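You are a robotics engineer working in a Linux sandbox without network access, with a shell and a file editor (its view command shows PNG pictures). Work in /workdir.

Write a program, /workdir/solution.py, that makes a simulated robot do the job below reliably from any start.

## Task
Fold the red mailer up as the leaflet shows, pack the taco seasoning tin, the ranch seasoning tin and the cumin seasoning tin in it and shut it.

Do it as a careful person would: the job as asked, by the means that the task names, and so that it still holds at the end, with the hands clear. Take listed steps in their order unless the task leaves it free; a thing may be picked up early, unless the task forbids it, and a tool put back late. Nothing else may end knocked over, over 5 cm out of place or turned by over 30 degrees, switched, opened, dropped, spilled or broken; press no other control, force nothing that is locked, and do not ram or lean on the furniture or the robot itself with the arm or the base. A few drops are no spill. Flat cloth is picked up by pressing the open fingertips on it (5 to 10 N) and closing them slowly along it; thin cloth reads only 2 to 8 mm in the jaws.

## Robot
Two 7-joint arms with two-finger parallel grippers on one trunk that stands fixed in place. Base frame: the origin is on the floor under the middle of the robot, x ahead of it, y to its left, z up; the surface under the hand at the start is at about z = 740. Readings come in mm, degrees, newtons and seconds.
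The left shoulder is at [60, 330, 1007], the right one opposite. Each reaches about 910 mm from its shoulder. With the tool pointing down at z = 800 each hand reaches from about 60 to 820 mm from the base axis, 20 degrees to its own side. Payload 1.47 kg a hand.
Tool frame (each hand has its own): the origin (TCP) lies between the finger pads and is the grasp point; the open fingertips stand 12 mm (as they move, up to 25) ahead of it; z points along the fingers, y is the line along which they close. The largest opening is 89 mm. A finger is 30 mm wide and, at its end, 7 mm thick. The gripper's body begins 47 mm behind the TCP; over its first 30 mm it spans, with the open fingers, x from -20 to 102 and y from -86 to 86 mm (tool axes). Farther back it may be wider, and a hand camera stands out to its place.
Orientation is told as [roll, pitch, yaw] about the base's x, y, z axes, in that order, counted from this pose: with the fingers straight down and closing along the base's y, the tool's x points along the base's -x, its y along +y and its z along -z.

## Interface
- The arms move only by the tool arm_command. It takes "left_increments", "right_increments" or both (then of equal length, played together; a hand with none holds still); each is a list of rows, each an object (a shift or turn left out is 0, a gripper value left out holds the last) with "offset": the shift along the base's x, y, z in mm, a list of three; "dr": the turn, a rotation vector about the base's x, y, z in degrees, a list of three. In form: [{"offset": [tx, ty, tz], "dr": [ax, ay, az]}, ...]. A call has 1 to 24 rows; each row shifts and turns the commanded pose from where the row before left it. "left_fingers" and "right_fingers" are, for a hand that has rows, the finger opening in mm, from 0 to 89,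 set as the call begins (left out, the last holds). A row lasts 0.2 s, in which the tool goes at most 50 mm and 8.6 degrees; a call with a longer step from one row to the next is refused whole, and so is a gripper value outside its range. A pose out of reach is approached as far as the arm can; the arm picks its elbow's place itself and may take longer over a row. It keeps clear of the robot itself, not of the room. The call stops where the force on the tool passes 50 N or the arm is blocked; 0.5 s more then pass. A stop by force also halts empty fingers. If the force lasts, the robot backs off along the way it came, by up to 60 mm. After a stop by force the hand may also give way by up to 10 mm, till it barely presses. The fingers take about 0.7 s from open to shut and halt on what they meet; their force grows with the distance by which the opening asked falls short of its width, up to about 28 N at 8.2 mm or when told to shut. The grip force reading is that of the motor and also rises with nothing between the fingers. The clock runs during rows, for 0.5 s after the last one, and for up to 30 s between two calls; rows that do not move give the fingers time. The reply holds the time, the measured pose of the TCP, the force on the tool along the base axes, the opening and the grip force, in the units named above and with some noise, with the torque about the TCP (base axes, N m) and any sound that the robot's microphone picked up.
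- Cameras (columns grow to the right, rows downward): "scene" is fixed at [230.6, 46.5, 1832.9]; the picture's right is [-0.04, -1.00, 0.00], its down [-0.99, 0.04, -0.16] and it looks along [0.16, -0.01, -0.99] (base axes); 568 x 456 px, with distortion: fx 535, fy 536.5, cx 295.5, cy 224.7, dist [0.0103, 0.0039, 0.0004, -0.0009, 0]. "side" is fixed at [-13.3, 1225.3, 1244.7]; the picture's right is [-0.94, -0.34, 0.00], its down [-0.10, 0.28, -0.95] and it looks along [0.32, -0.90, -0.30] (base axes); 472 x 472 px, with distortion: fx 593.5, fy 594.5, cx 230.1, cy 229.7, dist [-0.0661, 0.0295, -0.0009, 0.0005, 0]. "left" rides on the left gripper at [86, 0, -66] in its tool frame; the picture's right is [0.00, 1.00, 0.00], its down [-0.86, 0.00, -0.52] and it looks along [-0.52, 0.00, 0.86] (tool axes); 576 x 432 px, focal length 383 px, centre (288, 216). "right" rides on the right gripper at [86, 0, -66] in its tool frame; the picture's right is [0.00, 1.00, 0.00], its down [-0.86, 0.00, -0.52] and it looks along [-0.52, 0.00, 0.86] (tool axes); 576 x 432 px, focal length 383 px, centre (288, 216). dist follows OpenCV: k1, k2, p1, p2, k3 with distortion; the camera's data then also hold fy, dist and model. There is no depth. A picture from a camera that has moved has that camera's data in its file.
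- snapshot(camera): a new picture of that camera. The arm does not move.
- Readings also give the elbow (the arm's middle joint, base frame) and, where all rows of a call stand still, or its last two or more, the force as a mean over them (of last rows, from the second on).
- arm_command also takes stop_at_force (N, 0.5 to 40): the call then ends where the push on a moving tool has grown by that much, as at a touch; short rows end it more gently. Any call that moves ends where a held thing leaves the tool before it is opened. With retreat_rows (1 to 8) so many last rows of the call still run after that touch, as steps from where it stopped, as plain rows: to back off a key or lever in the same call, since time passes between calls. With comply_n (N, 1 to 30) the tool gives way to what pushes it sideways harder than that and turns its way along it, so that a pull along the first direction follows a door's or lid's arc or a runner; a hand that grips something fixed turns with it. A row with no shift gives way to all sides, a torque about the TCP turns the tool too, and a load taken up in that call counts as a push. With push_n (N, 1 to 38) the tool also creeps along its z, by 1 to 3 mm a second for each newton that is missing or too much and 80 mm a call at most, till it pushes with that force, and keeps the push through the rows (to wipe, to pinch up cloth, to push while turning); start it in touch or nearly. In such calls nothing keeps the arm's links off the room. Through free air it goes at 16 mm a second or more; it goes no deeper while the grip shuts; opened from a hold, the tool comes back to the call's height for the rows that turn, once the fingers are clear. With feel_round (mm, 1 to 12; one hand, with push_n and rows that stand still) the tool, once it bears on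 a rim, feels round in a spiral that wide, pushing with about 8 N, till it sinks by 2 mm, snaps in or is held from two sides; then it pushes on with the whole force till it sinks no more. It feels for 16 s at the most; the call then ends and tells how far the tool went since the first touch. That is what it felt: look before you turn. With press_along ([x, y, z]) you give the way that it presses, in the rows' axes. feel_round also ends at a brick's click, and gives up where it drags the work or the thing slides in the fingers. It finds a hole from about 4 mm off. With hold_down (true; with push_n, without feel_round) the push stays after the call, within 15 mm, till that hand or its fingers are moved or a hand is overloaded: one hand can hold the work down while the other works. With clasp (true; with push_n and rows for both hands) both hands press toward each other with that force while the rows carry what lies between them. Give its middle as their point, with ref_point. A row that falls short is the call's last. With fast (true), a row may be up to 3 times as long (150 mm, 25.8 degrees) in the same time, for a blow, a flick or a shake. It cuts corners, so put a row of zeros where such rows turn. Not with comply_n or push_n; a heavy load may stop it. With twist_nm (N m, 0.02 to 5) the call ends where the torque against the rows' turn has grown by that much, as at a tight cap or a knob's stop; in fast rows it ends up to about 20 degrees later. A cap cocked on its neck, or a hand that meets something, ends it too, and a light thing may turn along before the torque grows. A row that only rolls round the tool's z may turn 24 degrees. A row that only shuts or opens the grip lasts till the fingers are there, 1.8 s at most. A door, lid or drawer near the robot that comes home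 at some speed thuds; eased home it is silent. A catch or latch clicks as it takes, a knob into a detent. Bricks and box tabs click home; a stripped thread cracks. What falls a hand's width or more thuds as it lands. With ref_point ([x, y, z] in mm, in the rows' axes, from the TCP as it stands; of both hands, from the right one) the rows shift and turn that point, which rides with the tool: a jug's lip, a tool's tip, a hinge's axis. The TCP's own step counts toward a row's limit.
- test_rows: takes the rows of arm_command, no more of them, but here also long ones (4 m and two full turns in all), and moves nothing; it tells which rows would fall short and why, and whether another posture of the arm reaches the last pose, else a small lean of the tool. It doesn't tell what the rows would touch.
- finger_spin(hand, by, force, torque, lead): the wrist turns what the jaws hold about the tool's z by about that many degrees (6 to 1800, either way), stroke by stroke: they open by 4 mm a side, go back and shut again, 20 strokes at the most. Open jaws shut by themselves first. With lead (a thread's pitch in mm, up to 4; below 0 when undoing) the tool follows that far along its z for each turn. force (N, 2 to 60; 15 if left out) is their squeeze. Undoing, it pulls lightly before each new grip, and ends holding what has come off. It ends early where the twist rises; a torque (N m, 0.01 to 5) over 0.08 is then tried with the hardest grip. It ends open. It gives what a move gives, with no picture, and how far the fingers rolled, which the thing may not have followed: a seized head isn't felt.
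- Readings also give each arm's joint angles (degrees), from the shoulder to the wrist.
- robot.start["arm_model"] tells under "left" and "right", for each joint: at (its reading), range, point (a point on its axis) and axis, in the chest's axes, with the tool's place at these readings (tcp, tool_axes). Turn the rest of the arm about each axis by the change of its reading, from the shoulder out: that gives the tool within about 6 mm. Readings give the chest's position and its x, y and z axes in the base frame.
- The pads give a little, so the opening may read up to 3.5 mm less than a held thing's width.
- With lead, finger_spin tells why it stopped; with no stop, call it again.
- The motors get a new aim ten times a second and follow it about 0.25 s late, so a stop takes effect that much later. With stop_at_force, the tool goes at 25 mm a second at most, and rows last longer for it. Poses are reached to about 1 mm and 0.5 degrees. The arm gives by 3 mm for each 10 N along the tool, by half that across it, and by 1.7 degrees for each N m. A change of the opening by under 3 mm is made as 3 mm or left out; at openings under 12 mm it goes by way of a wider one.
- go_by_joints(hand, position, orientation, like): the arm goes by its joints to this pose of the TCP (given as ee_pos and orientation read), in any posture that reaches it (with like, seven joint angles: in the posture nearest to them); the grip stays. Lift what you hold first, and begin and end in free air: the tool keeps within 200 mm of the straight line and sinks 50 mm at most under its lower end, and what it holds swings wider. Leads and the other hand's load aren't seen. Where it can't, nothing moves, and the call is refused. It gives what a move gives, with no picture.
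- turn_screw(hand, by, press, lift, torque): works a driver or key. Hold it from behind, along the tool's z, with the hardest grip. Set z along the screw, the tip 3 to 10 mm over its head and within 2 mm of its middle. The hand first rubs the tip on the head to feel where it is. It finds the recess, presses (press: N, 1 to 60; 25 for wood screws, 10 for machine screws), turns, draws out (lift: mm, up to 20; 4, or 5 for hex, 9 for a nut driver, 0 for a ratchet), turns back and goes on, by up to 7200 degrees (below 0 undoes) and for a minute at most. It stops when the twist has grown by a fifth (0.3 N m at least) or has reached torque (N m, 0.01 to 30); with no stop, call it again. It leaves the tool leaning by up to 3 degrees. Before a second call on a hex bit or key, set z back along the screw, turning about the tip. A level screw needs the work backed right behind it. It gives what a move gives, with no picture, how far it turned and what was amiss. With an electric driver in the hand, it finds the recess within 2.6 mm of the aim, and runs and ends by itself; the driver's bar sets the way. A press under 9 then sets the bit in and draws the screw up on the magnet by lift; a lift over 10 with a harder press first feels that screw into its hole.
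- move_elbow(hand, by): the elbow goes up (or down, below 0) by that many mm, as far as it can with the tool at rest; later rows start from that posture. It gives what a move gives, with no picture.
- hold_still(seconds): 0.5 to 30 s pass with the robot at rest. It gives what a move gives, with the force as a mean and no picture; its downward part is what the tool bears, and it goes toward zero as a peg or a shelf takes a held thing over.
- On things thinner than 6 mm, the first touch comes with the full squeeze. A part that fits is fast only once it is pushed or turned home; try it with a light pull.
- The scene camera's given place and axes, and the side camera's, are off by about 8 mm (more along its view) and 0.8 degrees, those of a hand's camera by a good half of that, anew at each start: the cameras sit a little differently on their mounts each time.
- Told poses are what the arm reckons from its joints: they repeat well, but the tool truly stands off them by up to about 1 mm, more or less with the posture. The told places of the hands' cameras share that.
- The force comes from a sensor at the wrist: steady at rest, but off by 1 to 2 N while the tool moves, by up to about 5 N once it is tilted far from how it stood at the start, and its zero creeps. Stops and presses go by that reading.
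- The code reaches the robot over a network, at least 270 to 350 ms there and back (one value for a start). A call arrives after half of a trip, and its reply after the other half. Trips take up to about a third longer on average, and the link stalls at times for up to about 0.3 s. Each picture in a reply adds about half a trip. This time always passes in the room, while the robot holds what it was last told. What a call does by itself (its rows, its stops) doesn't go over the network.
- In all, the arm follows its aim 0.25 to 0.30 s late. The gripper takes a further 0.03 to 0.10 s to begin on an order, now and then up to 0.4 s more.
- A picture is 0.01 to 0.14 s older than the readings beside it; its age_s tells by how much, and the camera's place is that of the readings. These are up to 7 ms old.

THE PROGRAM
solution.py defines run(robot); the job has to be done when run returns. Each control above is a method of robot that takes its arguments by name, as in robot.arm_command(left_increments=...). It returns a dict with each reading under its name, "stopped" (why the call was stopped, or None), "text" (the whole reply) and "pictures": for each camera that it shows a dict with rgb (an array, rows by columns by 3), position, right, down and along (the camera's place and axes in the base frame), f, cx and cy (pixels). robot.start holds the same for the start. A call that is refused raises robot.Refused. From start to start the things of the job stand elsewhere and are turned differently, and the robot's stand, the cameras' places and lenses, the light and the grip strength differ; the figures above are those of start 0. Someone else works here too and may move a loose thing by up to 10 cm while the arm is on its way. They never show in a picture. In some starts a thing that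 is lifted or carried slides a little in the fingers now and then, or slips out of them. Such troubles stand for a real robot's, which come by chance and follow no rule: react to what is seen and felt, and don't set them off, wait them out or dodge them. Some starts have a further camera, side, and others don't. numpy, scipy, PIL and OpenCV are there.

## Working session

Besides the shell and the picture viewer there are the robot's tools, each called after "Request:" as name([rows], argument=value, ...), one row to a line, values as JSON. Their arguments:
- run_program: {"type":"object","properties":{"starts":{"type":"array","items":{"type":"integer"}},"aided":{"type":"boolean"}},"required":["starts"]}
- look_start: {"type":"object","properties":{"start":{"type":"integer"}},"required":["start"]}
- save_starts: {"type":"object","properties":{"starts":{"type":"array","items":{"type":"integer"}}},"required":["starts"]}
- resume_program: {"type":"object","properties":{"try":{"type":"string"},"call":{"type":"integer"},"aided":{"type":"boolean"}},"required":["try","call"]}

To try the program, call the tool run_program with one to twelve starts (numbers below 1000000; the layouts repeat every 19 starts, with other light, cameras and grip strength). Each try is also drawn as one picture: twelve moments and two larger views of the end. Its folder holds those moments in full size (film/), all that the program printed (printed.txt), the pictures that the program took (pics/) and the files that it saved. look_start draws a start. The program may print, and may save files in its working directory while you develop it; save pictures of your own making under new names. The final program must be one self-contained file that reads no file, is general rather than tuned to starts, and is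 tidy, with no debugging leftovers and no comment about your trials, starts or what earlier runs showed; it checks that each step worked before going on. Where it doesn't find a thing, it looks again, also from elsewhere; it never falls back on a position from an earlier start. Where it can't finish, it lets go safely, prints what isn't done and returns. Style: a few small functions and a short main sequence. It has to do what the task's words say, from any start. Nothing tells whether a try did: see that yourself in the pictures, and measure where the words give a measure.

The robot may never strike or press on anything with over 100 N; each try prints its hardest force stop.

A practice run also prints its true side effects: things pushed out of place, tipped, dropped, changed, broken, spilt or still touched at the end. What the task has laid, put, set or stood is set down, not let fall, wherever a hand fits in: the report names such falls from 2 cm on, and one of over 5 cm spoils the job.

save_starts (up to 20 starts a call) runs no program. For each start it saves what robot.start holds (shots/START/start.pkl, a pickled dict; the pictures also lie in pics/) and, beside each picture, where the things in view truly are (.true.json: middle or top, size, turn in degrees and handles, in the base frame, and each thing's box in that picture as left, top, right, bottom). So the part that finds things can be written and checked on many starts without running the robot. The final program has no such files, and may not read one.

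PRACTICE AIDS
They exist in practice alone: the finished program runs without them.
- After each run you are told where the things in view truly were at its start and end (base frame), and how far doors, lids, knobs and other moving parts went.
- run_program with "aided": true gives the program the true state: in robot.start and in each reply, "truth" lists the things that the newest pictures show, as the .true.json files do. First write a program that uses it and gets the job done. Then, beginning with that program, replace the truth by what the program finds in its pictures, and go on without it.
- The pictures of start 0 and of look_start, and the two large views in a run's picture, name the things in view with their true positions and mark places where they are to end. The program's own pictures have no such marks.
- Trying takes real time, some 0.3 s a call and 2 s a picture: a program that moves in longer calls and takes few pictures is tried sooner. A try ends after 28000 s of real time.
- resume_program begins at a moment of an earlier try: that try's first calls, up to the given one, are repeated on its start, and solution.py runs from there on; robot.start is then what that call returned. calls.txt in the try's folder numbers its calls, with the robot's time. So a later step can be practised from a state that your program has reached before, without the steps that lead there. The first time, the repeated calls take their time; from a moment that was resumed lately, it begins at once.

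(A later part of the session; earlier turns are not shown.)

View /workdir/start0/pics/000_scene.png

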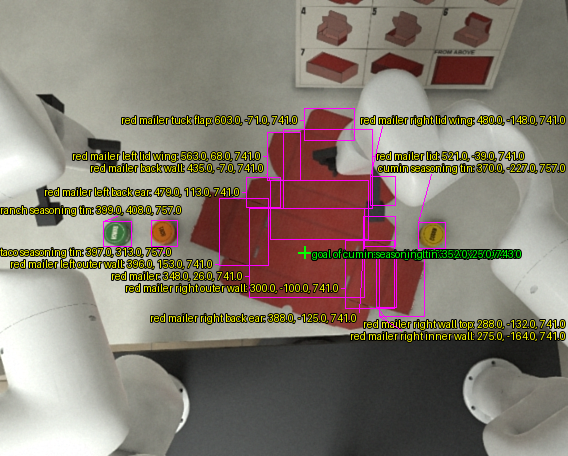

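```bash
cd /workdir && cut -c1-200 runs/046_start11/printed.txt | head -150; tail -3 runs/046_start11/calls.txt | cut -c1-200
```

```text
3 210s lid back R(65.4,80.6,115.9)F(-1.5,-3.6,0.3) B=92 F=92 Lbe=89 Lfe=89 Lid=-31 Rbe=79 T=1 box[1 3 0]/2/t0
4 213s lid set R(49.5,-0.2,100.3)F(-0.4,0.5,-0.4) B=92 F=92 Lbe=89 Lfe=89 Lid=-12 Rbe=79 Rfe=93 box[1 3 1]/1/t0
8 220s press R(18.5,-0.3,2.8)F(0.6,0.6,25.4) B=92 F=92 Lbe=89 Lfe=89 Rbe=79 Rfe=93
9 221s settle L(-101.6,3.3,3.8)F(2.6,5.4,2.0) R(18.5,-0.3,2.8)F(1.0,0.4,25.9) B=92 F=92 Lbe=88 Lfe=88 Rbe=79 Rfe=93
10 222s settle L(-101.9,3.3,3.8)F(0.4,1.2,3.8) R(18.5,-0.3,2.8)F(0.8,0.4,25.6) B=92 F=92 Lbe=88 Lfe=88 Rbe=79 Rfe=93
11 224s eased L(-102.1,3.4,5.1)F(1.4,3.7,-3.8) R(18.4,-0.3,2.8)F(0.8,0.1,25.9) B=90 F=90 Lbe=88 Lfe=87 Rbe=79 Rfe=93
12 225s eased L(-102.4,2.9,6.2)F(1.7,4.2,-4.6) R(18.4,-0.4,2.8)F(0.9,-0.1,26.0) B=89 F=89 Lbe=88 Lfe=87 Rbe=79 Rfe=93
16 233s straddled L(-101.1,4.0,6.2)F(-0.2,0.4,4.0) R(99.1,0.4,3.2)F(0.2,-0.3,2.5) B=89 F=89 Lbe=88 Lfe=88 Rbe=82 Rfe=93 rq[58, 18, -26, 133, 15, 31, -160]
17 235s pinched L(-101.1,4.0,6.1)F(-0.4,0.5,4.3) R(99.6,0.9,3.3)F(0.2,0.1,3.0) B=90 Lbe=88 Lfe=88 Rbe=91 Rfe=91
18 237s settle L(-101.3,3.9,5.9)F(-0.3,1.4,3.0) R(99.5,0.8,3.1)F(4.4,-7.8,22.6) B=90 Lbe=88 Lfe=88 Rbe=91 Rfe=91
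19 238s settle L(-101.2,3.9,5.8)F(-0.1,1.1,4.1) R(99.4,0.8,3.1)F(-0.0,-0.9,14.6) B=90 Lbe=88 Lfe=88 Rbe=91 Rfe=91 rq[57, 18, -25, 134, 16, 30, -160]
20 239s settle L(-101.2,3.9,5.8)F(-0.1,1.5,3.3) R(99.5,0.8,3.0)F(2.3,-1.9,21.5) B=90 Lbe=88 Lfe=88 Rbe=91 Rfe=91
22 245s ear L(-41.3,30.4,12.2)F(-0.4,-0.4,0.5) R(99.4,1.9,3.0)F(2.5,-2.1,21.2) B=90 F=90 Lbe=160 Lfe=86 Lid=-12 Rbe=91 Rfe=91
23 247s ear set L(-72.0,8.5,85.2)F(0.1,-0.0,-0.1) B=90 F=90 Lbe=88 Lfe=86 Lid=-12 Rbe=91 Rfe=91
27 256s push L(-248.9,-7.8,-0.2)F(-5.0,-0.8,3.8) R(99.2,2.1,3.0)F(2.2,-2.0,21.2) B=90 F=90 Lbe=88 Lfe=86 Rbe=91 Rfe=91
28 258s push L(-248.8,-7.9,-0.1)F(-8.5,0.0,2.5) R(99.3,2.1,3.0)F(2.4,-1.7,21.3) B=90 F=90 Lbe=88 Lfe=86 Rbe=91 Rfe=91
29 259s push L(-248.7,-7.9,-0.1)F(-10.8,0.1,2.6) R(99.3,2.1,3.0)F(2.7,-1.8,21.3) B=90 F=90 Lbe=88 Lfe=86 Rbe=91 Rfe=91
shift [ 1.10363398e+00 -2.45055972e-16  0.00000000e+00] [-6.86046366  0.72812093  0.54202519]
30 262s peeled L(-229.0,-8.3,44.1)F(-8.5,-0.5,6.1) R(99.8,2.0,2.8)F(3.1,-1.0,20.8) B=90 F=90 Lbe=88 Lfe=86 Li=36 Lt=12 Rbe=91 Rfe=91 Lsum~47@3
31 264s rising L(-218.9,-8.0,51.9)F(-6.2,-1.8,7.2) R(99.8,2.0,2.8)F(3.6,-1.7,21.5) B=90 F=90 Lbe=88 Lfe=86 Li=49 Lt=10 Rbe=91 Rfe=91 Lsum~59@3
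32 266s round L(-259.3,-8.2,6.7)F(-0.0,-0.3,0.2) R(99.8,2.0,2.8)F(3.7,-1.7,21.7) B=90 F=90 Lfe=86 Li=21 Lid=-12 Rbe=91 Rfe=91 Lsum~21@1
33 268s lifted L(-214.2,-8.1,44.3)F(-1.0,-0.5,-0.6) R(99.7,2.1,2.8)F(3.7,-1.6,21.6) B=90 F=90 Lbe=88 Lfe=86 Li=32 Lo=11 Lt=6 Rbe=91 Rfe=91 Lsum~50@18 box[1 0 1]/0/t1 rq[57, 18, -25, 134, 16, 30, -160]
34 271s rising L(-128.4,-7.6,100.4)F(-1.1,0.4,1.2) R(99.7,2.1,2.8)F(3.5,-2.3,22.0) B=90 Lbe=88 Lfe=87 Li=51 Lo=58 Lt=13 Rbe=91 Rfe=91 Lsum~122@61
35 274s round L(-216.7,-7.7,13.0)F(-0.2,-0.6,0.0) R(99.7,2.1,2.8)F(3.4,-1.8,21.5) B=90 F=90 Lbe=88 Lfe=86 Li=24 Lo=26 Lt=1 Rbe=91 Rfe=91 Lsum~52@32
36 277s up L(-116.0,-8.4,69.9)F(-1.1,-0.3,-0.4) R(104.5,2.9,2.9)F(9.4,-0.3,23.1) B=90 Lbe=89 Lfe=89 Li=16 Lo=86 Rbe=92 Rfe=92 Lsum~102@72 box[6 1 1]/0/t0
37 280s crease 0.7 L(-95.7,-6.7,66.2)F(-13.8,-4.3,11.8) R(104.4,2.9,2.9)F(9.0,-0.3,22.8) B=90 Lbe=101 Lfe=100 Li=21 Lo=91 Lt=57 Rbe=92 Rfe=92 Lsum~168@68 box[6 1 0]/0/t0
38 284s crease 0.1 L(-85.6,-8.5,71.6)F(0.2,0.6,3.5) R(104.0,2.9,2.9)F(8.3,-0.6,23.0) B=90 Lbe=89 Lfe=89 Li=35 Lo=86 Lt=51 Rbe=92 Rfe=92 Lsum~173@69 box[5 1 0]/0/t0
39 286s roll 76.6 L(-89.1,-7.6,55.0)F(0.4,1.2,2.0) R(103.7,2.7,2.9)F(7.9,-0.4,22.7) B=90 Lbe=90 Lfe=90 Li=45 Lo=89 Lt=64 Rbe=92 Rfe=92 Lsum~198@68 box[5 1 0]/0/t0
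40 288s roll 51.4 L(-83.7,-7.9,37.9)F(0.3,-0.1,1.6) R(103.6,2.7,2.9)F(7.8,-0.3,22.6) F=90 Lbe=89 Lfe=89 Li=43 Lo=88 Lt=87 Rbe=92 Rfe=92 B~83 Lsum~218@65 box[5 1 0]/0/t0
41 290s roll 39.9 L(-87.6,-7.6,24.5)F(1.4,0.5,2.3) R(103.1,3.0,3.0)F(6.8,-0.3,22.4) F=90 Lbe=90 Lfe=90 Li=51 Lo=89 Lt=98 Rbe=92 Rfe=92 B~83 Lsum~238@64 box[5 1 0]/0/t0
42 292s roll 26.2 L(-89.7,-8.7,23.4)F(3.0,0.3,-0.3) R(102.0,3.0,3.0)F(5.1,-0.1,21.6) F=90 Lbe=90 Lfe=90 Li=61 Lo=89 Lt=98 Rbe=92 Rfe=92 B~84 Lsum~249@64 box[4 1 1]/0/t0
43 293s roll 19.2 L(-93.1,-8.2,24.1)F(2.3,-1.3,2.0) R(100.8,3.0,3.1)F(2.4,0.7,20.3) F=90 Lbe=90 Lfe=90 Li=82 Lo=89 Lt=85 Rbe=92 Rfe=92 B~83 Lsum~256@65 box[2 1 0]/0/t0
44 295s roll 16.8 L(-95.5,8.1,18.7)F(1.9,-1.7,11.6) R(99.9,3.4,2.9)F(0.7,2.3,18.7) B=89 F=90 Lbe=90 Lfe=90 Li=98 Lo=89 Lt=74 Rbe=92 Rfe=92 Lsum~261@66 box[2 5 0]/-2/t0 lq[61, 13, -32, 144, -74, 6, -77
45 297s roll 16.8 L(-95.5,8.6,15.9)F(0.9,-1.9,17.5) R(99.9,3.4,2.9)F(0.8,2.3,18.5) B=89 F=90 Lbe=90 Lfe=90 Li=99 Lo=89 Lt=74 Rbe=92 Rfe=92 Lsum~261@66 box[2 5 0]/-2/t0 lq[61, 14, -33, 143, -76, 5, -75
46 298s roll 16.8 L(-95.5,8.5,15.5)F(1.7,-0.9,22.5) R(99.9,3.4,2.9)F(0.8,2.5,18.7) B=89 F=90 Lbe=90 Lfe=90 Li=99 Lo=89 Lt=74 Rbe=92 Rfe=92 Lsum~261@66 box[1 5 0]/-2/t0 lq[61, 14, -33, 144, -75, 5, -76
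47 300s roll 15.7 L(-96.2,8.1,15.0)F(3.7,1.9,27.2) R(100.0,3.5,2.9)F(1.3,1.5,19.9) B=89 F=90 Lbe=90 Lfe=90 Li=102 Lo=90 Lt=72 Rbe=92 Rfe=92 Lsum~264@67 box[1 5 0]/-2/t0 lq[60, 14, -32, 144, -74, 6, -7
   TEXT heard: click, click | heard=click, click
48 302s roll 14.7 L(-97.4,6.8,13.1)F(-0.0,-0.8,21.8) R(99.6,3.4,2.9)F(0.9,2.0,18.6) B=89 F=90 Lbe=90 Lfe=90 Li=91 Lo=90 Lt=88 Rbe=92 Rfe=91 Lsum~270@65 box[1 4 0]/-2/t0 lq[60, 14, -32, 144, -73, 5, -7
49 304s locked L(-97.6,0.0,30.2)F(0.3,-0.0,0.2) R(99.6,3.4,2.9)F(0.8,1.9,19.4) B=89 Lbe=90 Lfe=90 Li=91 Lo=90 Lt=88 Rbe=92 Rfe=91 Lsum~269@65 box[1 4 1]/-2/t0
52 309s clamped 9.4 L(-100.0,0.4,2.8)F(-0.4,-1.2,4.0) R(98.6,2.8,2.9)F(0.7,1.3,19.0) B=89 F=90 Lbe=90 Lfe=90 Li=92 Lo=90 Lt=88 Rbe=92 Rfe=91 Lsum~270@65
53 310s settle L(-99.9,0.5,2.8)F(-3.4,-7.2,21.3) R(98.6,2.7,2.9)F(0.4,2.2,18.3) B=89 F=90 Lbe=90 Lfe=90 Li=92 Lo=90 Lt=88 Rbe=92 Rfe=91 Lsum~270@65
54 312s settle L(-99.9,0.5,2.8)F(-1.1,-1.0,18.0) R(98.6,2.7,2.8)F(0.8,1.7,18.6) B=89 F=90 Lbe=90 Lfe=90 Li=92 Lo=90 Lt=88 Rbe=92 Rfe=91 Lsum~270@65
56 318s ear L(-99.7,0.6,2.6)F(-1.6,-1.2,19.3) R(41.6,30.4,12.2)F(-0.2,-0.6,-0.6) B=88 F=88 Lbe=90 Lfe=90 Li=92 Lo=90 Lt=88 Lid=-12 Rbe=161 Rfe=93 Lsum~270@65 rq[72, 22, -33, 134, 1, 15, -137]
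57 320s ear set R(73.0,9.7,85.2)F(-0.4,0.1,-0.5) B=88 F=88 Lbe=90 Lfe=90 Li=92 Lo=90 Lt=88 Lid=-12 Rbe=90 Rfe=93 Lsum~270@65
61 329s push L(-99.6,1.8,2.4)F(-1.1,-1.5,16.7) R(249.4,-7.2,0.1)F(6.1,0.1,3.9) B=88 F=88 Lbe=90 Lfe=90 Li=92 Lo=90 Lt=88 Rfe=93 Lsum~270@65
62 330s push L(-99.9,1.9,2.4)F(-2.0,-1.6,19.3) R(249.1,-7.4,0.2)F(10.0,0.4,2.4) B=88 F=88 Lbe=90 Lfe=90 Li=92 Lo=90 Lt=88 Rfe=93 Lsum~270@65
shift [-6.66254716e-01 -7.37421682e-15  0.00000000e+00] [-5.37106928 -0.54217546  0.49154487]
63 333s peeled L(-101.1,2.0,2.5)F(-4.4,-1.4,20.1) R(230.9,-7.3,43.3)F(8.1,-0.6,5.1) B=88 F=88 Lbe=90 Lfe=90 Li=92 Lo=90 Lt=88 Rfe=93 Ri=31 Lsum~270@65 Rsum~44@3
64 335s rising L(-101.2,2.0,2.4)F(-3.9,-1.1,16.3) R(219.6,-7.1,52.2)F(5.9,-0.5,5.7) B=88 F=88 Lbe=90 Lfe=90 Li=92 Lo=90 Lt=88 Rfe=93 Ri=47 Lsum~270@65 Rsum~58@3
65 337s round L(-101.0,2.0,2.4)F(-3.7,-0.2,18.9) R(259.3,-7.3,5.8)F(-0.1,0.3,-0.5) B=88 F=88 Lbe=90 Lfe=90 Li=92 Lo=90 Lt=88 Lid=-12 Ri=20 Lsum~270@65 Rsum~19@2
66 339s lifted L(-100.8,2.0,2.4)F(-3.9,-1.3,19.8) R(214.4,-8.2,46.0)F(0.8,0.8,-0.9) B=88 F=88 Lbe=90 Lfe=90 Li=92 Lo=90 Lt=88 Rfe=93 Ri=31 Ro=12 Lsum~270@65 Rsum~50@18
67 342s rising L(-100.6,2.0,2.4)F(-2.5,0.2,16.2) R(128.8,-7.6,101.2)F(1.0,0.4,1.0) B=88 F=88 Lbe=90 Lfe=90 Li=92 Lo=90 Lt=88 Rbe=90 Rfe=93 Ri=52 Ro=57 Lsum~270@65 Rsum~123@61
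68 345s round L(-100.6,2.0,2.2)F(-3.1,-1.5,19.5) R(216.9,-7.7,14.0)F(-0.1,0.5,-0.2) B=88 F=88 Lbe=90 Lfe=90 Li=92 Lo=90 Lt=88 Rfe=93 Ri=24 Ro=25 Lsum~270@65 Rsum~51@31
69 347s up L(-103.9,2.1,2.4)F(-8.6,-0.8,18.7) R(170.6,-6.1,15.4)F(17.2,-1.5,8.0) B=88 F=88 Lbe=90 Lfe=90 Li=92 Lo=90 Lt=88 Rbe=90 Rfe=92 Ri=28 Ro=25 Lsum~270@65 Rsum~55@31 box[-4  1  0]/0/t0
70 348s up L(-106.9,2.4,2.3)F(-12.9,0.0,18.7) R(158.9,-4.3,32.3)F(26.3,-3.8,21.5) B=88 F=88 Lbe=90 Lfe=90 Li=92 Lo=90 Lt=88 Rbe=90 Rfe=92 Ri=20 Ro=40 Lsum~270@65 Rsum~60@47 box[-7  2  0]/0/t0
71 350s up L(-107.0,2.5,2.3)F(-12.5,0.6,18.5) R(135.6,-4.7,52.2)F(8.1,-1.0,13.5) B=88 F=88 Lbe=90 Lfe=90 Li=92 Lo=90 Lt=88 Rbe=90 Rfe=92 Ri=5 Ro=67 Lsum~270@65 Rsum~67@65 box[-7  2  0]/0/t0
72 351s up L(-103.4,2.3,2.4)F(-7.3,-0.1,18.5) R(122.6,-8.2,62.9)F(0.9,0.5,-1.1) B=88 F=88 Lbe=90 Lfe=90 Li=92 Lo=90 Lt=88 Rbe=90 Rfe=92 Ri=10 Ro=83 Lsum~270@65 Rsum~93@72 box[-3  1  1]/0/t0
73 352s up L(-103.3,2.3,2.4)F(-7.0,-0.3,19.2) R(115.3,-8.1,69.3)F(1.0,0.4,-0.8) B=88 F=88 Lbe=90 Lfe=90 Li=92 Lo=90 Lt=88 Rbe=90 Rfe=92 Ri=11 Ro=89 Lsum~270@65 Rsum~101@72 box[-3  1  1]/0/t0
74 354s crease 1.1 L(-103.5,2.3,2.4)F(-7.1,1.1,17.0) R(97.0,-4.9,67.1)F(14.9,-4.8,14.9) B=88 F=88 Lbe=90 Lfe=90 Li=92 Lo=90 Lt=88 Rbe=110 Rfe=110 Ri=17 Ro=91 Lsum~270@65 Rsum~167@68 box[-3  2  0]/0/t0
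75 358s crease -1.0 L(-102.3,2.2,2.3)F(-5.8,0.1,19.6) R(86.6,-7.5,71.3)F(-0.5,1.3,3.0) B=88 F=88 Lbe=90 Lfe=90 Li=92 Lo=90 Lt=88 Rbe=90 Rfe=93 Ri=33 Ro=86 Lsum~270@65 Rsum~176@69 box[-2  1  0]/0/t0
76 361s roll 76.3 L(-101.9,2.2,2.3)F(-5.1,-0.1,19.5) R(92.2,-7.4,54.6)F(-0.9,0.6,1.7) B=88 F=88 Lbe=90 Lfe=90 Li=92 Lo=90 Lt=88 Rbe=90 Rfe=93 Ri=40 Ro=89 Lsum~270@65 Rsum~198@67 box[-2  0  0]/0/t0
77 363s roll 51.4 L(-101.5,2.1,2.3)F(-5.0,-0.3,19.7) R(86.0,-8.0,38.2)F(-0.7,0.4,1.3) B=88 F=88 Lbe=90 Lfe=90 Li=92 Lo=90 Lt=88 Rbe=90 Rfe=93 Ri=38 Ro=89 Lsum~270@65 Rsum~217@65 box[-2  0  0]/0/t0
78 365s roll 39.9 L(-101.2,2.1,2.3)F(-4.4,-0.1,19.3) R(90.5,-7.6,24.1)F(-1.3,-0.1,1.6) B=88 F=88 Lbe=90 Lfe=90 Li=92 Lo=90 Lt=88 Rbe=90 Rfe=90 Ri=51 Ro=89 Lsum~270@65 Rsum~238@64 box[-2  0  0]/0/t0
79 366s roll 26.2 L(-100.7,2.0,2.4)F(-2.9,-0.8,16.5) R(93.2,-7.5,24.2)F(-3.1,0.9,-0.8) B=88 F=88 Lbe=90 Lfe=90 Li=92 Lo=90 Lt=88 Rbe=90 Rfe=90 Ri=61 Ro=89 Lsum~270@65 Rsum~250@64
80 368s roll 18.5 L(-100.2,2.0,2.4)F(-2.3,-0.3,17.6) R(95.6,-7.4,25.5)F(-2.2,0.2,2.6) B=88 F=88 Lbe=90 Lfe=90 Li=92 Lo=90 Lt=88 Rbe=90 Rfe=90 Ri=84 Ro=89 Lsum~270@65 Rsum~256@65
81 370s roll 16.4 L(-99.6,2.8,2.4)F(-1.1,0.1,18.3) R(97.5,8.6,17.6)F(-2.3,-1.9,9.1) B=88 F=88 Lbe=90 Lfe=90 Li=92 Lo=90 Lt=88 Rbe=90 Rfe=90 Ri=100 Ro=89 Lsum~270@65 Rsum~262@67 box[0 3 0]/1/t0 rq[95, 
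82 371s roll 16.4 L(-99.6,2.8,2.4)F(-1.4,0.2,18.2) R(97.2,8.3,16.1)F(-1.3,-0.6,19.7) B=88 F=88 Lbe=90 Lfe=90 Li=92 Lo=90 Lt=88 Rbe=90 Rfe=90 Ri=100 Ro=89 Lsum~270@65 Rsum~262@67 box[0 3 0]/1/t0 rq[94,
83 373s roll 11.5 L(-99.6,2.8,2.5)F(-0.6,1.4,15.8) R(99.9,8.5,15.4)F(1.8,-1.5,21.6) B=88 F=88 Lbe=90 Lfe=90 Li=92 Lo=90 Lt=88 Rbe=90 Rfe=90 Ri=108 Ro=90 Lsum~270@65 Rsum~268@67 box[0 3 0]/1/t0 rq[93, 
   TEXT heard: click, click | heard=click, click
84 375s roll 14.7 L(-99.4,2.8,2.4)F(-0.3,0.5,14.7) R(98.8,7.5,14.1)F(0.7,-0.2,13.2) B=88 F=88 Lbe=90 Lfe=90 Li=92 Lo=90 Lt=88 Rbe=90 Rfe=90 Ri=94 Ro=90 Lsum~271@65 Rsum~269@65 box[0 2 0]/1/t0 rq[92, 2
85 377s locked L(-99.3,2.6,2.4)F(-0.2,0.3,15.1) R(99.6,0.7,30.1)F(-0.5,0.2,-0.3) B=88 F=88 Lbe=90 Lfe=90 Li=92 Lo=90 Lt=88 Rbe=90 Rfe=90 Ri=94 Ro=90 Lsum~270@65 Rsum~269@65
92 398s tin 45.8 L(-263.6,289.1,20.6)F(-0.1,0.4,0.1) B=89 Lbe=90 Li=92 Lo=90 Lt=87 Lid=-12 Rfe=90 Rw=-1 Ro=90 Rt=85 Lsum~269@65
weight [ 0.1 -0.4 -0.5]
96 411s tin down 45.8 L(36.4,26.4,24.1)F(-0.3,-0.1,1.5) B=89 F=89 Lbe=90 Li=92 Lid=-12 Rbe=90 Rfe=90 Ri=94 Rw=-1 Ro=90 Rt=85 Lsum~269@65 Rsum~269@65
100 422s tin 46.9 L(-236.7,160.8,20.9)F(-0.2,0.4,-0.3) B=89 Lbe=90 Lfe=90 Li=92 Lo=90 Lt=87 Lid=-12 Rw=-1 Rt=85 Lsum~269@65
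weight [ 0.4  0.2 -0.3]
   TEXT heard: thud | stopped in row 12 (left hand): the held thing left the tool; the commanded pose is now the measured one | heard=thud
104 433s tin down 42.7 L(-35.7,25.2,23.7)F(0.0,0.0,0.2) B=89 F=89 Lbe=90 Lfe=90 Li=92 Lo=90 Lt=87 Lid=-12 Rbe=90 Ri=94 Lsum~269@65 Rsum~269@65
111 455s tin 46.5 R(303.2,85.8,21.1)F(-0.7,-0.1,-0.6) B=89 F=89 Lt=87 Lid=-12 Rbe=90 Rfe=90 Ri=94 Rw=-1 Ro=90 Rt=85 Rsum~269@65
weight [-0.5 -0.6 -0.7]
114 464s tin down 46.5 R(-0.1,-18.5,25.1)F(-0.1,-0.3,1.3) B=89 F=89 Lbe=90 Lfe=90 Li=92 Lo=90 Lt=87 Rfe=90 Ri=94 Ro=90 Rt=85 Lsum~269@65 Rsum~269@65
PACKED
123 488s tuck held 2.8 L(-20.4,61.0,193.8)F(0.6,0.7,0.0) B=91 Lbe=90 Li=92 Lo=90 Lt=87 Lid=-3 Rw=-1 Ro=90 Rt=85 T=2 Lsum~269@65 box[ 0 -3  1]/0/t0
125 493s wing L(-20.2,60.5,193.3)F(-1.3,-1.9,-0.1) R(127.2,61.4,139.8)F(1.0,2.2,-0.6) B=91 Lt=87 Lid=-5 Rbe=90 Rfe=90 Ri=94 Rw=32 Ro=90 Rt=85 T=4 Rsum~269@65 box[-2 -9  1]/-1/t0
126 495s wing L(-22.2,61.5,193.2)F(-3.0,-0.6,0.1) R(93.9,50.8,140.4)F(2.6,0.3,1.1) B=91 Lt=87 Lid=-6 Rbe=90 Rfe=90 Ri=94 Rw=102 Ro=90 Rt=85 T=5 Rsum~269@65 box[ -4 -10   1]/0/t0
127 497s wing L(-19.7,61.3,194.2)F(-0.9,1.7,0.6) R(62.1,57.2,139.6)F(0.4,-1.3,-0.8) B=91 Lt=87 Lid=-6 Rbe=90 Rfe=90 Ri=94 Rw=154 Ro=90 Rt=85 T=5 Rsum~269@66 box[ 0 -8  1]/0/t0
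128 500s wing pinched 11.5 L(-19.4,60.9,193.7)F(0.8,1.5,0.0) R(62.3,58.4,139.5)F(-0.8,-1.3,-0.2) B=91 Lt=87 Lid=-5 Rbe=90 Rfe=90 Ri=94 Rw=170 Ro=90 Rt=85 T=4 Rsum~268@65 box[ 1 -6  1]/0/t0
129 502s wing set L(-19.5,60.7,193.7)F(-0.0,0.6,-0.2) R(160.6,51.2,140.4)F(-0.6,-0.1,-0.2) B=91 Lt=87 Lid=-4 Rbe=90 Rfe=90 Ri=94 Rw=92 Ro=90 Rt=85 T=3 Rsum~269@65 box[ 0 -6  1]/0/t0
131 508s handed L(-239.9,53.0,263.3)F(-0.0,0.2,0.0) R(190.4,60.0,269.5)F(-0.5,0.1,-0.4) Lbe=90 Lt=87 Lid=-8 Rbe=90 Rfe=90 Ri=94 Rw=92 Ro=90 Rt=85 T=2 B~90 Rsum~269@65 box[ 0 -6  0]/0/t0
135 518s tuck held 2.8 R(20.1,61.7,194.4)F(-0.5,0.6,0.0) B=91 Lbe=90 Lt=87 Lid=-3 Rbe=90 Ri=94 Rw=92 Ro=90 Rt=85 T=2 Rsum~269@65 box[ 0 -2  1]/0/t0
138 529s wing L(-126.9,62.5,140.0)F(-1.6,1.5,-0.2) R(20.2,60.6,193.7)F(1.1,-2.1,-0.2) B=91 Lbe=90 Lfe=90 Li=92 Lw=31 Lo=90 Lt=87 Lid=-5 Rw=92 Rt=85 T=4 Lsum~269@65 box[ 2 -9  1]/1/t0
139 530s wing L(-93.9,51.8,140.2)F(-3.6,-0.1,1.0) R(21.9,62.0,194.2)F(2.8,-1.0,-0.4) B=91 Lbe=90 Lfe=90 Li=92 Lw=102 Lo=90 Lt=87 Lid=-6 Rw=92 Rt=85 T=5 Lsum~269@65 box[  3 -10   1]/0/t0
140 532s wing L(-62.0,58.6,140.1)F(-0.4,-2.4,-0.5) R(19.5,61.4,194.5)F(0.1,1.3,-0.2) B=91 Lbe=90 Lfe=90 Li=92 Lw=156 Lo=90 Lt=87 Lid=-5 Rw=92 Rt=85 T=4 Lsum~269@65 box[ 0 -7  1]/0/t0
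141 534s wing pinched 12.2 L(-62.1,58.8,140.5)F(0.2,-2.2,-0.4) R(19.5,61.3,194.1)F(-0.8,1.2,-0.4) B=91 Lbe=90 Lfe=90 Li=92 Lw=171 Lo=90 Lt=87 Lid=-5 Rw=92 Rt=85 T=4 Lsum~269@65 box[-1 -6  1]/0/t0
142 537s wing set L(-160.5,52.1,140.2)F(-0.2,-0.8,0.0) R(19.6,61.1,194.0)F(-0.6,-0.0,-0.5) B=91 Lbe=90 Lfe=90 Li=92 Lw=92 Lo=90 Lt=87 Lid=-4 Rw=92 Rt=85 T=3 Lsum~269@65 box[ 0 -6  1]/0/t0
145 545s press L(-96.6,-24.3,67.6)F(0.8,-1.3,15.3) B=91 F=90 Lbe=90 Lfe=90 Li=92 Lw=92 Lo=90 Lt=87 Lid=-4 Rw=92 T=3 Lsum~269@65
146 547s tuck L(-96.7,-24.3,67.6)F(0.5,-0.9,15.0) R(19.4,97.5,187.9)F(-0.4,-1.9,2.6) B=88 F=90 Lbe=90 Lfe=90 Li=92 Lw=92 Lo=90 Lt=87 Lid=-16 Rw=92 T=37 Lsum~269@65
147 549s tuck L(-96.8,-24.1,67.6)F(0.4,-0.8,15.2) R(19.1,128.4,170.7)F(-0.1,-0.9,5.5) B=86 F=90 Lbe=90 Lfe=90 Li=92 Lw=92 Lo=90 Lt=87 Lid=-30 Rw=92 T=76 Lsum~269@65
148 550s tuck L(-96.9,-24.1,67.6)F(0.5,-0.7,15.0) R(18.8,139.6,157.1)F(-0.6,0.3,5.4) B=87 F=90 Lbe=90 Lfe=90 Li=92 Lw=92 Lo=90 Lt=87 Lid=-40 Rw=92 T=103 Lsum~269@65
150 554s tuck set L(-97.0,-24.1,67.6)F(0.0,-0.8,15.4) R(19.6,64.7,238.3)F(-0.4,-0.4,0.0) B=90 F=90 Lbe=90 Lfe=90 Li=92 Lw=92 Lo=90 Lt=87 Lid=-18 Rw=92 T=52 Lsum~269@65
153 565s lid L(-96.8,-24.9,67.5)F(-0.1,-0.9,15.3) R(-10.6,-8.0,179.9)F(-0.3,0.6,0.6) B=91 F=90 Lbe=90 Lfe=90 Li=92 Lw=92 Lo=90 Lt=87 Lid=17 Rw=92 T=52 Lsum~269@65
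154 567s lid L(-96.8,-24.9,67.5)F(-0.1,-1.0,15.3) R(-10.0,-26.8,150.8)F(-0.8,0.5,2.2) B=91 F=90 Lbe=90 Lfe=90 Li=92 Lw=92 Lo=90 Lt=87 Lid=35 Rw=92 T=52 Lsum~269@65
155 569s lid L(-96.8,-24.9,67.5)F(-0.2,-0.7,15.4) R(-10.6,-28.3,129.9)F(-1.3,-0.6,2.6) F=90 Lbe=90 Lfe=90 Li=92 Lw=92 Lo=90 Lt=87 Lid=40 Rw=92 Rt=85 T=73 B~111 Lsum~269@65
156 570s lid L(-96.8,-24.9,67.5)F(-0.1,-0.7,15.3) R(-10.8,-17.2,114.4)F(-1.3,-1.8,5.2) B=91 F=90 Lbe=90 Lfe=90 Li=92 Lw=92 Lo=90 Lt=87 Lid=42 Rw=92 T=94 Lsum~269@65
   TEXT stopped in row 3 (right hand): the held thing left the tool; the commanded pose is now the measured one
158 573s lid L(-96.8,-25.0,68.8)F(-0.7,-1.5,3.8) R(-11.1,-4.5,103.4)F(-0.6,-0.5,5.6) B=91 F=90 Lbe=90 Lfe=90 Li=92 Lw=92 Lo=90 Lt=87 Lid=42 Rw=92 T=115 Lsum~269@65
159 575s lid L(-96.8,-25.0,68.8)F(-0.7,-1.2,3.7) R(-10.8,-10.5,88.7)F(-1.7,-0.2,5.2) B=91 F=90 Lbe=90 Lfe=90 Li=92 Lw=92 Lo=90 Lt=87 Lid=55 Rw=92 T=116 Lsum~269@65
160 576s lid L(-96.7,-25.0,68.9)F(-0.7,-1.4,3.6) R(-11.2,-13.4,81.7)F(-0.5,-0.4,5.8) B=91 F=90 Lbe=90 Lfe=90 Li=92 Lw=93 Lo=90 Lt=87 Lid=61 Rw=92 T=115 Lsum~269@65
162 580s lid L(-126.8,-25.5,97.4)F(0.0,-0.6,0.2) R(-10.0,-26.6,67.0)F(-0.5,-0.0,3.5) B=91 F=90 Lbe=90 Lfe=90 Li=92 Lw=92 Lo=90 Lt=87 Lid=83 Rw=92 T=66 Lsum~269@65 box[0 7 0]/0/t0
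163 582s lid free L(-126.8,-25.5,97.3)F(0.1,-0.8,0.1) R(-9.9,-26.6,116.8)F(-0.4,-0.4,-0.1) F=90 Lbe=90 Lfe=90 Li=92 Lw=92 Lo=90 Lt=87 Lid=52 Rw=92 Rt=85 T=66 B~113 Lsum~269@65 box[0 7 0]/0/t0
165 585s lid R(0.7,-44.2,72.4)F(-0.5,-0.7,2.7) F=91 Lbe=90 Lfe=90 Li=92 Lw=92 Lo=90 Lt=87 Lid=86 Rw=92 Rt=85 T=57 B~129 Lsum~269@65 box[6 7 0]/0/t0
166 587s lid R(0.3,-43.8,70.0)F(1.8,-2.8,10.4) F=91 Lbe=90 Lfe=90 Li=92 Lw=92 Lo=90 Lt=87 Lid=87 Rw=92 Rt=85 T=49 B~129 Lsum~269@65 box[6 7 0]/0/t0
167 589s lid R(0.0,-43.8,69.3)F(4.2,-5.0,17.2) F=91 Lbe=90 Lfe=90 Li=92 Lw=92 Lo=90 Lt=87 Lid=87 Rw=92 Rt=85 T=42 B~130 Lsum~269@65 box[6 7 0]/0/t0
168 590s lid R(-0.2,-43.3,68.4)F(6.0,-6.7,23.3) F=91 Lbe=90 Lfe=90 Li=92 Lw=92 Lo=90 Lt=87 Lid=87 Rw=92 Rt=85 T=36 B~130 Lsum~269@65 box[6 8 0]/0/t0
169 592s lid free R(0.4,-44.4,117.1)F(-0.6,-0.9,0.3) F=91 Lbe=90 Lfe=90 Li=92 Lw=92 Lo=90 Lt=87 Lid=63 Rw=92 Rt=85 T=53 B~118 Lsum~269@65 box[6 8 0]/0/t0
171 600s end L(-126.9,-25.5,97.4)F(0.0,-0.7,0.3) R(330.3,-43.3,259.5)F(-0.5,-0.3,-0.3) B=91 F=91 Lbe=90 Lfe=90 Li=92 Lw=92 Lo=90 Lt=87 Lid=54 Ri=94 Rt=85 T=53 Lsum~269@65 Rsum~269@65 box[6 8 0]/0/t0
239 595.9 s arm_command
240 599.8 s hold_still
241 600.1 s snapshot
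```

```bash
cd /workdir && cut -c1-180 runs/027_start11/printed.txt | head -40; echo ....; cut -c1-180 runs/028_start11/printed.txt | head -12;  echo ....; cut -c1-180 runs/029_start11/printed.txt | head -20; echo ....; cut -c1-180 runs/030_start11/printed.txt | head -22; grep -n "def run" -A32 steps_v36.py | head -5; ls old
```

```text
4 14s press L(-129.8,16.9,2.7)F(0.1,-0.7,4.8) R(129.7,33.4,3.0)F(1.1,0.1,5.3)
12 34s press L(-0.5,98.2,3.2)F(-1.0,-1.8,26.4)
15 39s push L(-0.5,98.3,3.3)F(0.9,2.0,24.2) R(27.1,-138.7,0.3)F(-0.5,-6.3,3.6)
16 40s push L(-0.5,98.3,3.3)F(0.9,2.1,23.9) R(27.1,-138.6,0.4)F(-0.0,-11.0,3.8)
18 49s lifted R(27.1,-1.4,160.5)F(-0.4,-1.5,0.4) L(-0.5,98.9,3.2)F(0.6,3.3,23.2) B=72 F=5 Lo=2 Ro=2 box[-1 44 59]/0/t72
19 52s creased R(26.0,-154.5,103.4)F(0.1,0.3,0.1) L(-0.4,97.8,3.3)F(-0.6,1.2,24.7) B=28 F=1 Lo=2 Ro=2 box[ 0  7 29]/0/t28
25 66s press L(13.5,13.0,2.6)F(-0.1,-0.0,19.6) B=27 F=31 rq[-47, -21, 107, 152, -51, 12, -65]
25 66s down R(26.2,-120.5,14.9)F(0.1,-1.9,0.0) L(13.5,13.0,2.6)F(-0.1,-0.0,19.6) B=27 F=31 rq[-47, -21, 107, 152, -51, 12, -65]
26 70s front R(68.8,-45.8,42.0)F(-0.6,-2.7,0.6) L(13.6,13.2,2.6)F(0.3,0.5,19.1) B=27 F=120 box[1 2 0]/0/t0 rq[-53, -16, 96, 152, -60, 8, -73]
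29 84s front set R(259.1,200.2,110.2)F(0.2,0.0,0.1) B=27 F=62 box[1 2 0]/0/t0
32 92s press L(-212.5,0.5,2.0)F(-0.3,-3.1,21.5) B=27 F=62 box[1 2 1]/0/t0
35 103s back max R(70.6,23.8,39.7)F(1.9,3.4,5.0) L(-213.3,-1.3,2.2)F(-1.3,-3.6,21.6) B=137 Lbe=-2 Lid=1 Rbe=-2
36 114s back max R(70.7,22.5,38.6)F(1.1,2.2,4.1) L(-213.3,-1.3,2.2)F(-1.2,-3.6,21.6) B=139 Lbe=-7 Lid=1 Rbe=-7
38 120s back set R(230.7,130.3,189.9)F(0.2,-0.1,0.0) B=78 F=62 T=1
40 126s gripped 3.1 L(-213.2,-1.3,2.1)F(-0.7,-3.5,21.0) R(69.9,-61.7,25.5)F(-0.6,-0.8,-0.3) B=78 F=90
   TEXT stopped in row 4 (left hand): the held thing left the tool; the commanded pose is now the measured one
44 133s ear L(-137.5,41.3,20.8)F(-1.1,2.1,0.0) F=90 Lbe=38 B~97 box[-2 -3  1]/1/t0
45 135s ear L(-100.0,10.9,16.4)F(-2.0,-0.1,0.4) B=86 F=90 Lbe=106 Lw=115 Lt=1 box[1 1 1]/-1/t0
46 137s ear L(-66.7,18.9,14.3)F(-0.6,-0.4,0.0) B=69 F=89 Lbe=139 Lw=63 Lt=1
48 143s ear set L(-150.3,0.6,30.6)F(0.1,-0.2,-0.2) F=90 Lbe=64 Lw=62 Lt=1 B~69
50 148s ear L(-137.2,-39.3,16.8)F(-1.1,-1.0,0.6) F=90 Lbe=64 Lfe=52 Lt=1 B~70 box[1 1 1]/-1/t0
51 149s ear L(-100.7,-23.3,14.6)F(-1.7,0.1,0.5) B=61 F=90 Lbe=64 Lfe=116 Lw=62 Lt=1
52 151s ear L(-67.6,-36.3,12.2)F(-0.5,1.0,-0.3) B=61 F=90 Lbe=64 Lfe=158 Lt=1
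54 157s ear set L(-150.7,1.0,31.0)F(0.1,-0.3,-0.1) F=90 Lbe=64 Lfe=90 Lw=62 Lt=1 B~71
59 169s push L(-247.5,-7.5,-0.2)F(-5.3,0.1,3.3) R(70.2,-62.1,25.5)F(2.8,-0.3,0.3) F=90 Lbe=64 Lfe=90 Lt=1 B~70
60 171s push L(-245.5,-8.0,-0.2)F(-9.3,1.5,1.0) R(72.5,-62.3,25.5)F(7.8,-1.3,1.8) F=90 Lbe=64 Lfe=90 Lt=1 B~70 box[ 3 -1  1]/0/t0
lead [-9.93887839  0.17007135  0.29184046]
61 174s peeled L(-226.6,-8.4,45.1)F(-2.1,0.0,-0.1) R(69.7,-61.7,25.7)F(2.3,0.1,0.1) F=90 Lbe=64 Lfe=90 Li=14 Lo=12 Lt=17 B~70
62 176s rising L(-152.9,-8.1,88.0)F(-1.6,-0.3,-0.4) R(69.3,-61.8,25.8)F(1.5,-0.0,0.4) F=90 Lbe=75 Lfe=90 Li=8 Lw=62 Lo=63 Lt=12 B~72
63 180s up L(-83.1,-7.6,89.2)F(-1.1,0.7,3.2) R(69.2,-62.0,25.4)F(0.3,-0.5,-0.3) B=63 F=90 Lbe=96 Lfe=90 Li=14 Lw=62 Lo=90 Lt=34
65 182s roll 52.1 L(-81.6,-8.1,65.9)F(0.2,-0.2,4.3) R(68.8,-61.5,25.5)F(-0.6,1.1,-0.5) B=63 F=90 Lbe=95 Lfe=91 Li=61 Lw=62 Lo=90 Lt=34
66 185s roll 55.6 L(-79.6,-7.4,51.1)F(7.7,-5.4,20.6) R(68.2,-61.8,25.3)F(-3.1,2.0,-0.4) B=63 F=90 Lbe=90 Lfe=90 Li=97 Lw=62 Lo=90 Lt=13
   TEXT stopped in row 4 (left hand): the held thing left the tool; the commanded pose is now the measured one
Traceback (most recent call last):
  File "solution.py", line 466, in run
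    fold_side(bot, LEFT)
....
   TEXT stopped in row 5 (left hand): the held thing left the tool; the commanded pose is now the measured one
2 128s start L(-213.1,-2.9,50.6)F(0.0,0.0,-0.1) R(69.8,-61.4,26.1)F(0.6,0.2,0.1) F=90 B~78
4 133s ear L(-153.9,43.9,20.7)F(-0.7,0.3,0.0) F=90 Lbe=31 B~86
5 135s ear L(-113.4,12.6,16.3)F(-1.6,-0.2,-0.5) B=85 F=90 Lbe=91
6 137s ear L(-89.3,5.9,14.4)F(-0.7,-0.2,0.0) B=83 F=90 Lbe=118
8 142s ear set L(-150.5,-5.2,30.1)F(0.1,-0.3,0.0) F=90 Lbe=66 B~76
10 146s ear L(-136.8,-40.0,16.7)F(-1.2,-1.0,1.1) B=76 F=90 Lbe=66 Lfe=50 box[2 1 1]/-1/t0
11 147s ear L(-99.3,-22.9,14.9)F(-1.4,0.3,0.1) B=76 F=90 Lbe=66 Lfe=117
12 149s ear L(-67.6,-36.9,12.7)F(-0.5,1.0,-0.3) B=76 F=90 Lbe=66 Lfe=158
14 154s ear set L(-149.7,-4.3,30.4)F(0.1,-0.2,0.0) F=90 Lbe=66 Lfe=89 B~76
19 167s push L(-247.2,-8.7,-0.1)F(-3.4,0.5,1.4) R(70.8,-61.7,25.7)F(2.8,-0.3,0.3) B=75 F=90 Lbe=66 Lfe=89 box[ 2 -1  1]/0/t0
20 168s push L(-244.5,-8.0,0.0)F(-10.5,0.4,3.7) R(73.0,-62.1,25.5)F(7.3,-1.0,1.8) B=75 F=90 Lbe=66 Lfe=89 box[ 4 -1  1]/0/t0
....
   TEXT stopped in row 5 (left hand): the held thing left the tool; the commanded pose is now the measured one
4 137s ear L(-88.3,6.7,14.4)F(-0.7,0.2,0.2) R(69.9,-61.4,26.0)F(0.6,0.5,0.1) B=83 F=90 Lbe=118
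5 139s ear set L(-150.7,-4.6,31.0)F(0.2,-0.3,0.0) F=90 Lbe=64 B~77
7 146s ear L(-67.5,-36.6,12.3)F(-0.3,0.9,-0.5) R(69.8,-61.7,26.1)F(0.3,-0.5,0.4) B=76 F=90 Lbe=64 Lfe=157
8 148s ear set L(-150.0,-9.8,30.0)F(-0.0,0.1,0.1) F=90 Lbe=64 Lfe=86 B~76
11 160s round ears L(-100.1,4.6,29.6)F(0.0,-0.1,0.0) R(69.8,-61.5,26.1)F(0.1,0.1,0.6) B=76 F=90 Lbe=64 Lfe=86
12 161s pinched 3.1 L(-99.8,5.1,29.8)F(0.3,-0.2,0.6) R(69.8,-61.4,26.1)F(0.3,0.5,0.2) B=75 F=90 Lbe=89 Lfe=89
14 163s pulled 3.1 L(-97.7,5.5,29.0)F(-1.6,-5.8,19.6) R(69.7,-61.1,25.7)F(-1.1,2.8,-0.2) B=75 F=90 Lbe=91 Lfe=91
15 165s pulled 3.1 L(-97.1,5.6,23.1)F(-2.3,-4.8,26.3) R(69.7,-61.7,25.6)F(-1.6,3.2,-0.4) B=81 F=92 Lbe=91 Lfe=91 box[1 0 1]/-1/t0
16 167s pulled 3.1 L(-97.2,4.7,14.8)F(-2.7,-4.5,26.2) R(69.7,-61.8,25.6)F(-1.4,3.0,-0.3) B=88 F=92 Lbe=91 Lfe=91 box[1 0 1]/-1/t0
17 168s pulled 3.1 L(-96.9,4.6,11.1)F(-2.1,-6.3,29.4) R(69.7,-61.8,25.6)F(-1.7,3.0,-0.4) B=92 F=92 Lbe=91 Lfe=91 box[1 0 1]/-1/t0
18 171s right free L(-96.8,4.7,11.0)F(-2.1,-6.3,29.4) R(70.3,-61.6,116.4)F(0.2,0.2,-0.4) B=92 F=92 Lbe=91 Lfe=91 box[1 0 0]/-1/t0
21 182s ear L(-98.3,4.1,10.4)F(-1.7,-2.6,26.2) R(66.1,23.0,11.2)F(1.1,-2.2,-0.8) B=92 F=92 Lbe=91 Lfe=91 Rbe=145 box[0 2 1]/1/t0
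22 184s ear set R(150.0,-5.7,29.3)F(0.1,0.1,-0.4) Lbe=91 Lfe=91 Rbe=100 B~91 box[1 6 0]/3/t0
24 192s ear L(-101.5,7.4,9.8)F(-6.3,2.3,24.3) R(67.2,-36.8,12.7)F(0.2,0.1,-0.1) F=92 Lbe=91 Lfe=92 Rbe=96 Rfe=167 B~87 box[-3  4  0]/0/t0
25 194s ear set R(150.0,-9.8,29.7)F(-0.1,0.2,-0.4) Lbe=91 Lfe=92 Rbe=96 Rfe=99 Rw=-1 B~90 box[-3  4  0]/0/t0
30 206s push L(-100.5,7.0,9.5)F(-5.2,2.2,24.4) R(247.0,-8.2,1.0)F(2.6,0.1,-0.6) B=92 F=92 Lbe=92 Lfe=92 box[-2  4  0]/0/t0
31 208s push L(-100.5,7.0,9.5)F(-5.4,2.5,24.4) R(246.7,-8.2,0.3)F(13.4,-1.7,4.1) B=92 F=92 Lbe=92 Lfe=92 box[-2  4  0]/0/t0
lead [-10.46424792   0.68373959   0.34143403]
32 211s peeled L(-100.8,7.0,9.5)F(-5.6,1.8,24.6) R(226.2,-8.0,46.1)F(2.8,-0.1,0.2) B=92 F=92 Lbe=92 Lfe=92 Ri=26 Ro=5 Rt=16 box[-3  4  0]/0/t0
....
   TEXT stopped in row 5 (left hand): the held thing left the tool; the commanded pose is now the measured one
4 137s ear L(-88.3,6.7,14.4)F(-0.7,0.2,0.2) R(69.9,-61.4,26.0)F(0.6,0.5,0.1) B=83 F=90 Lbe=118
5 139s ear set L(-150.7,-4.6,31.0)F(0.2,-0.3,0.0) F=90 Lbe=64 B~77
7 146s ear L(-67.5,-36.6,12.3)F(-0.3,0.9,-0.5) R(69.8,-61.7,26.1)F(0.3,-0.5,0.4) B=76 F=90 Lbe=64 Lfe=157
8 148s ear set L(-150.0,-9.8,30.0)F(-0.0,0.1,0.1) F=90 Lbe=64 Lfe=86 B~76
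14 165s pulled 3.1 L(-97.8,4.7,18.7)F(-1.6,-5.6,25.9) R(69.8,-61.8,25.6)F(-1.3,3.0,-0.2) B=85 F=92 Lbe=90 Lfe=91 box[ 1 -1  1]/-1/t0
15 166s pulled 3.1 L(-97.7,4.2,14.3)F(-0.2,-6.0,25.8) R(69.7,-61.8,25.7)F(-1.4,3.1,-0.2) B=89 F=92 Lbe=90 Lfe=91 box[ 1 -1  1]/-1/t0
16 167s pulled 3.1 L(-97.7,4.1,11.2)F(-1.1,-6.8,28.6) R(69.7,-61.8,25.7)F(-1.5,3.2,-0.5) B=92 F=92 Lbe=90 Lfe=91 box[ 1 -1  1]/-1/t0
17 168s pulled 3.1 L(-97.7,4.5,9.3)F(-2.1,-8.2,33.0) R(69.7,-61.9,25.7)F(-1.3,3.3,-0.5) B=92 F=92 Lbe=90 Lfe=91 box[ 1 -1  1]/-1/t0
18 170s pulled 3.1 L(-97.9,5.2,5.3)F(-2.0,-6.0,31.3) R(69.8,-61.8,25.7)F(-1.0,3.5,-0.6) B=92 F=92 Lbe=90 Lfe=90 box[ 1 -1  1]/-1/t0
19 171s pulled 3.1 L(-97.6,6.0,3.8)F(-2.8,-7.9,36.7) R(69.8,-61.8,25.7)F(-1.0,3.5,-0.8) B=92 F=92 Lbe=90 Lfe=90 box[ 2 -1  1]/-1/t0
20 173s settle L(-99.5,3.5,4.0)F(1.4,3.2,11.7) R(69.4,-62.2,25.6)F(-1.7,1.5,-0.5) B=92 F=92 Lbe=90 Lfe=90 box[ 0 -2  1]/0/t0
21 174s settle L(-99.7,3.4,3.9)F(0.5,0.9,14.3) R(69.4,-62.1,25.6)F(-2.1,1.3,-0.4) B=92 F=92 Lbe=90 Lfe=90 box[ 0 -2  1]/0/t0
22 176s right free L(-99.7,3.4,3.7)F(0.4,0.7,13.7) R(70.1,-61.5,116.2)F(0.2,0.2,-0.4) B=92 F=92 Lbe=90 Lfe=90 box[ 0 -2  0]/0/t0
25 186s ear L(-100.8,5.6,3.7)F(-0.7,0.9,14.0) R(66.1,23.7,12.6)F(0.1,-2.0,-1.5) B=92 F=92 Lbe=90 Lfe=89 Rbe=144 box[-1  3  1]/1/t0
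26 189s ear set R(149.5,-4.8,30.7)F(-0.2,0.1,-0.4) Lbe=90 Lfe=89 Rbe=96 Rw=-1 B~87 box[0 4 1]/2/t0
28 196s ear L(-100.9,5.6,3.7)F(-0.7,0.9,14.0) R(68.0,-36.8,12.5)F(-0.0,0.3,0.0) F=92 Lbe=90 Lfe=89 Rbe=92 Rfe=169 B~89 box[0 3 0]/1/t0
29 198s ear set R(150.8,-9.8,30.0)F(-0.0,0.1,-0.6) Lbe=90 Lfe=89 Rbe=92 Rfe=93 Rw=-1 B~88 box[0 3 0]/1/t0
34 211s push L(-100.9,5.5,3.6)F(-0.6,1.4,14.1) R(249.0,-7.5,0.1)F(2.8,0.3,3.2) B=92 F=92 Lbe=89 Lfe=89 box[0 3 0]/1/t0
35 212s push L(-101.4,5.4,3.6)F(-1.9,0.8,15.0) R(248.2,-8.2,0.2)F(7.8,-0.0,2.0) B=92 F=92 Lbe=89 Lfe=89 box[-1  2  0]/1/t0
shift [-1.08678955e+00  7.79618843e-15  0.00000000e+00]
36 215s peeled L(-108.5,5.7,3.5)F(-13.5,-0.8,19.2) R(217.0,-3.3,31.8)F(21.2,-2.6,17.1) B=92 F=92 Lbe=92 Lfe=91 Ri=42 Rt=2 box[-10   4   0]/2/t0
269:def run(robot):
270-    bot = Bot(robot)
271-    left, right = bot.hands[LEFT], bot.hands[RIGHT]
272-    true_box(bot); x = int(bot.box.origin[0])
273-    bot.free({h: [at_height(h.aim, 200), park(h)] for h in (left, right)})
core.py
dbg.py
e.py
steps.py
```

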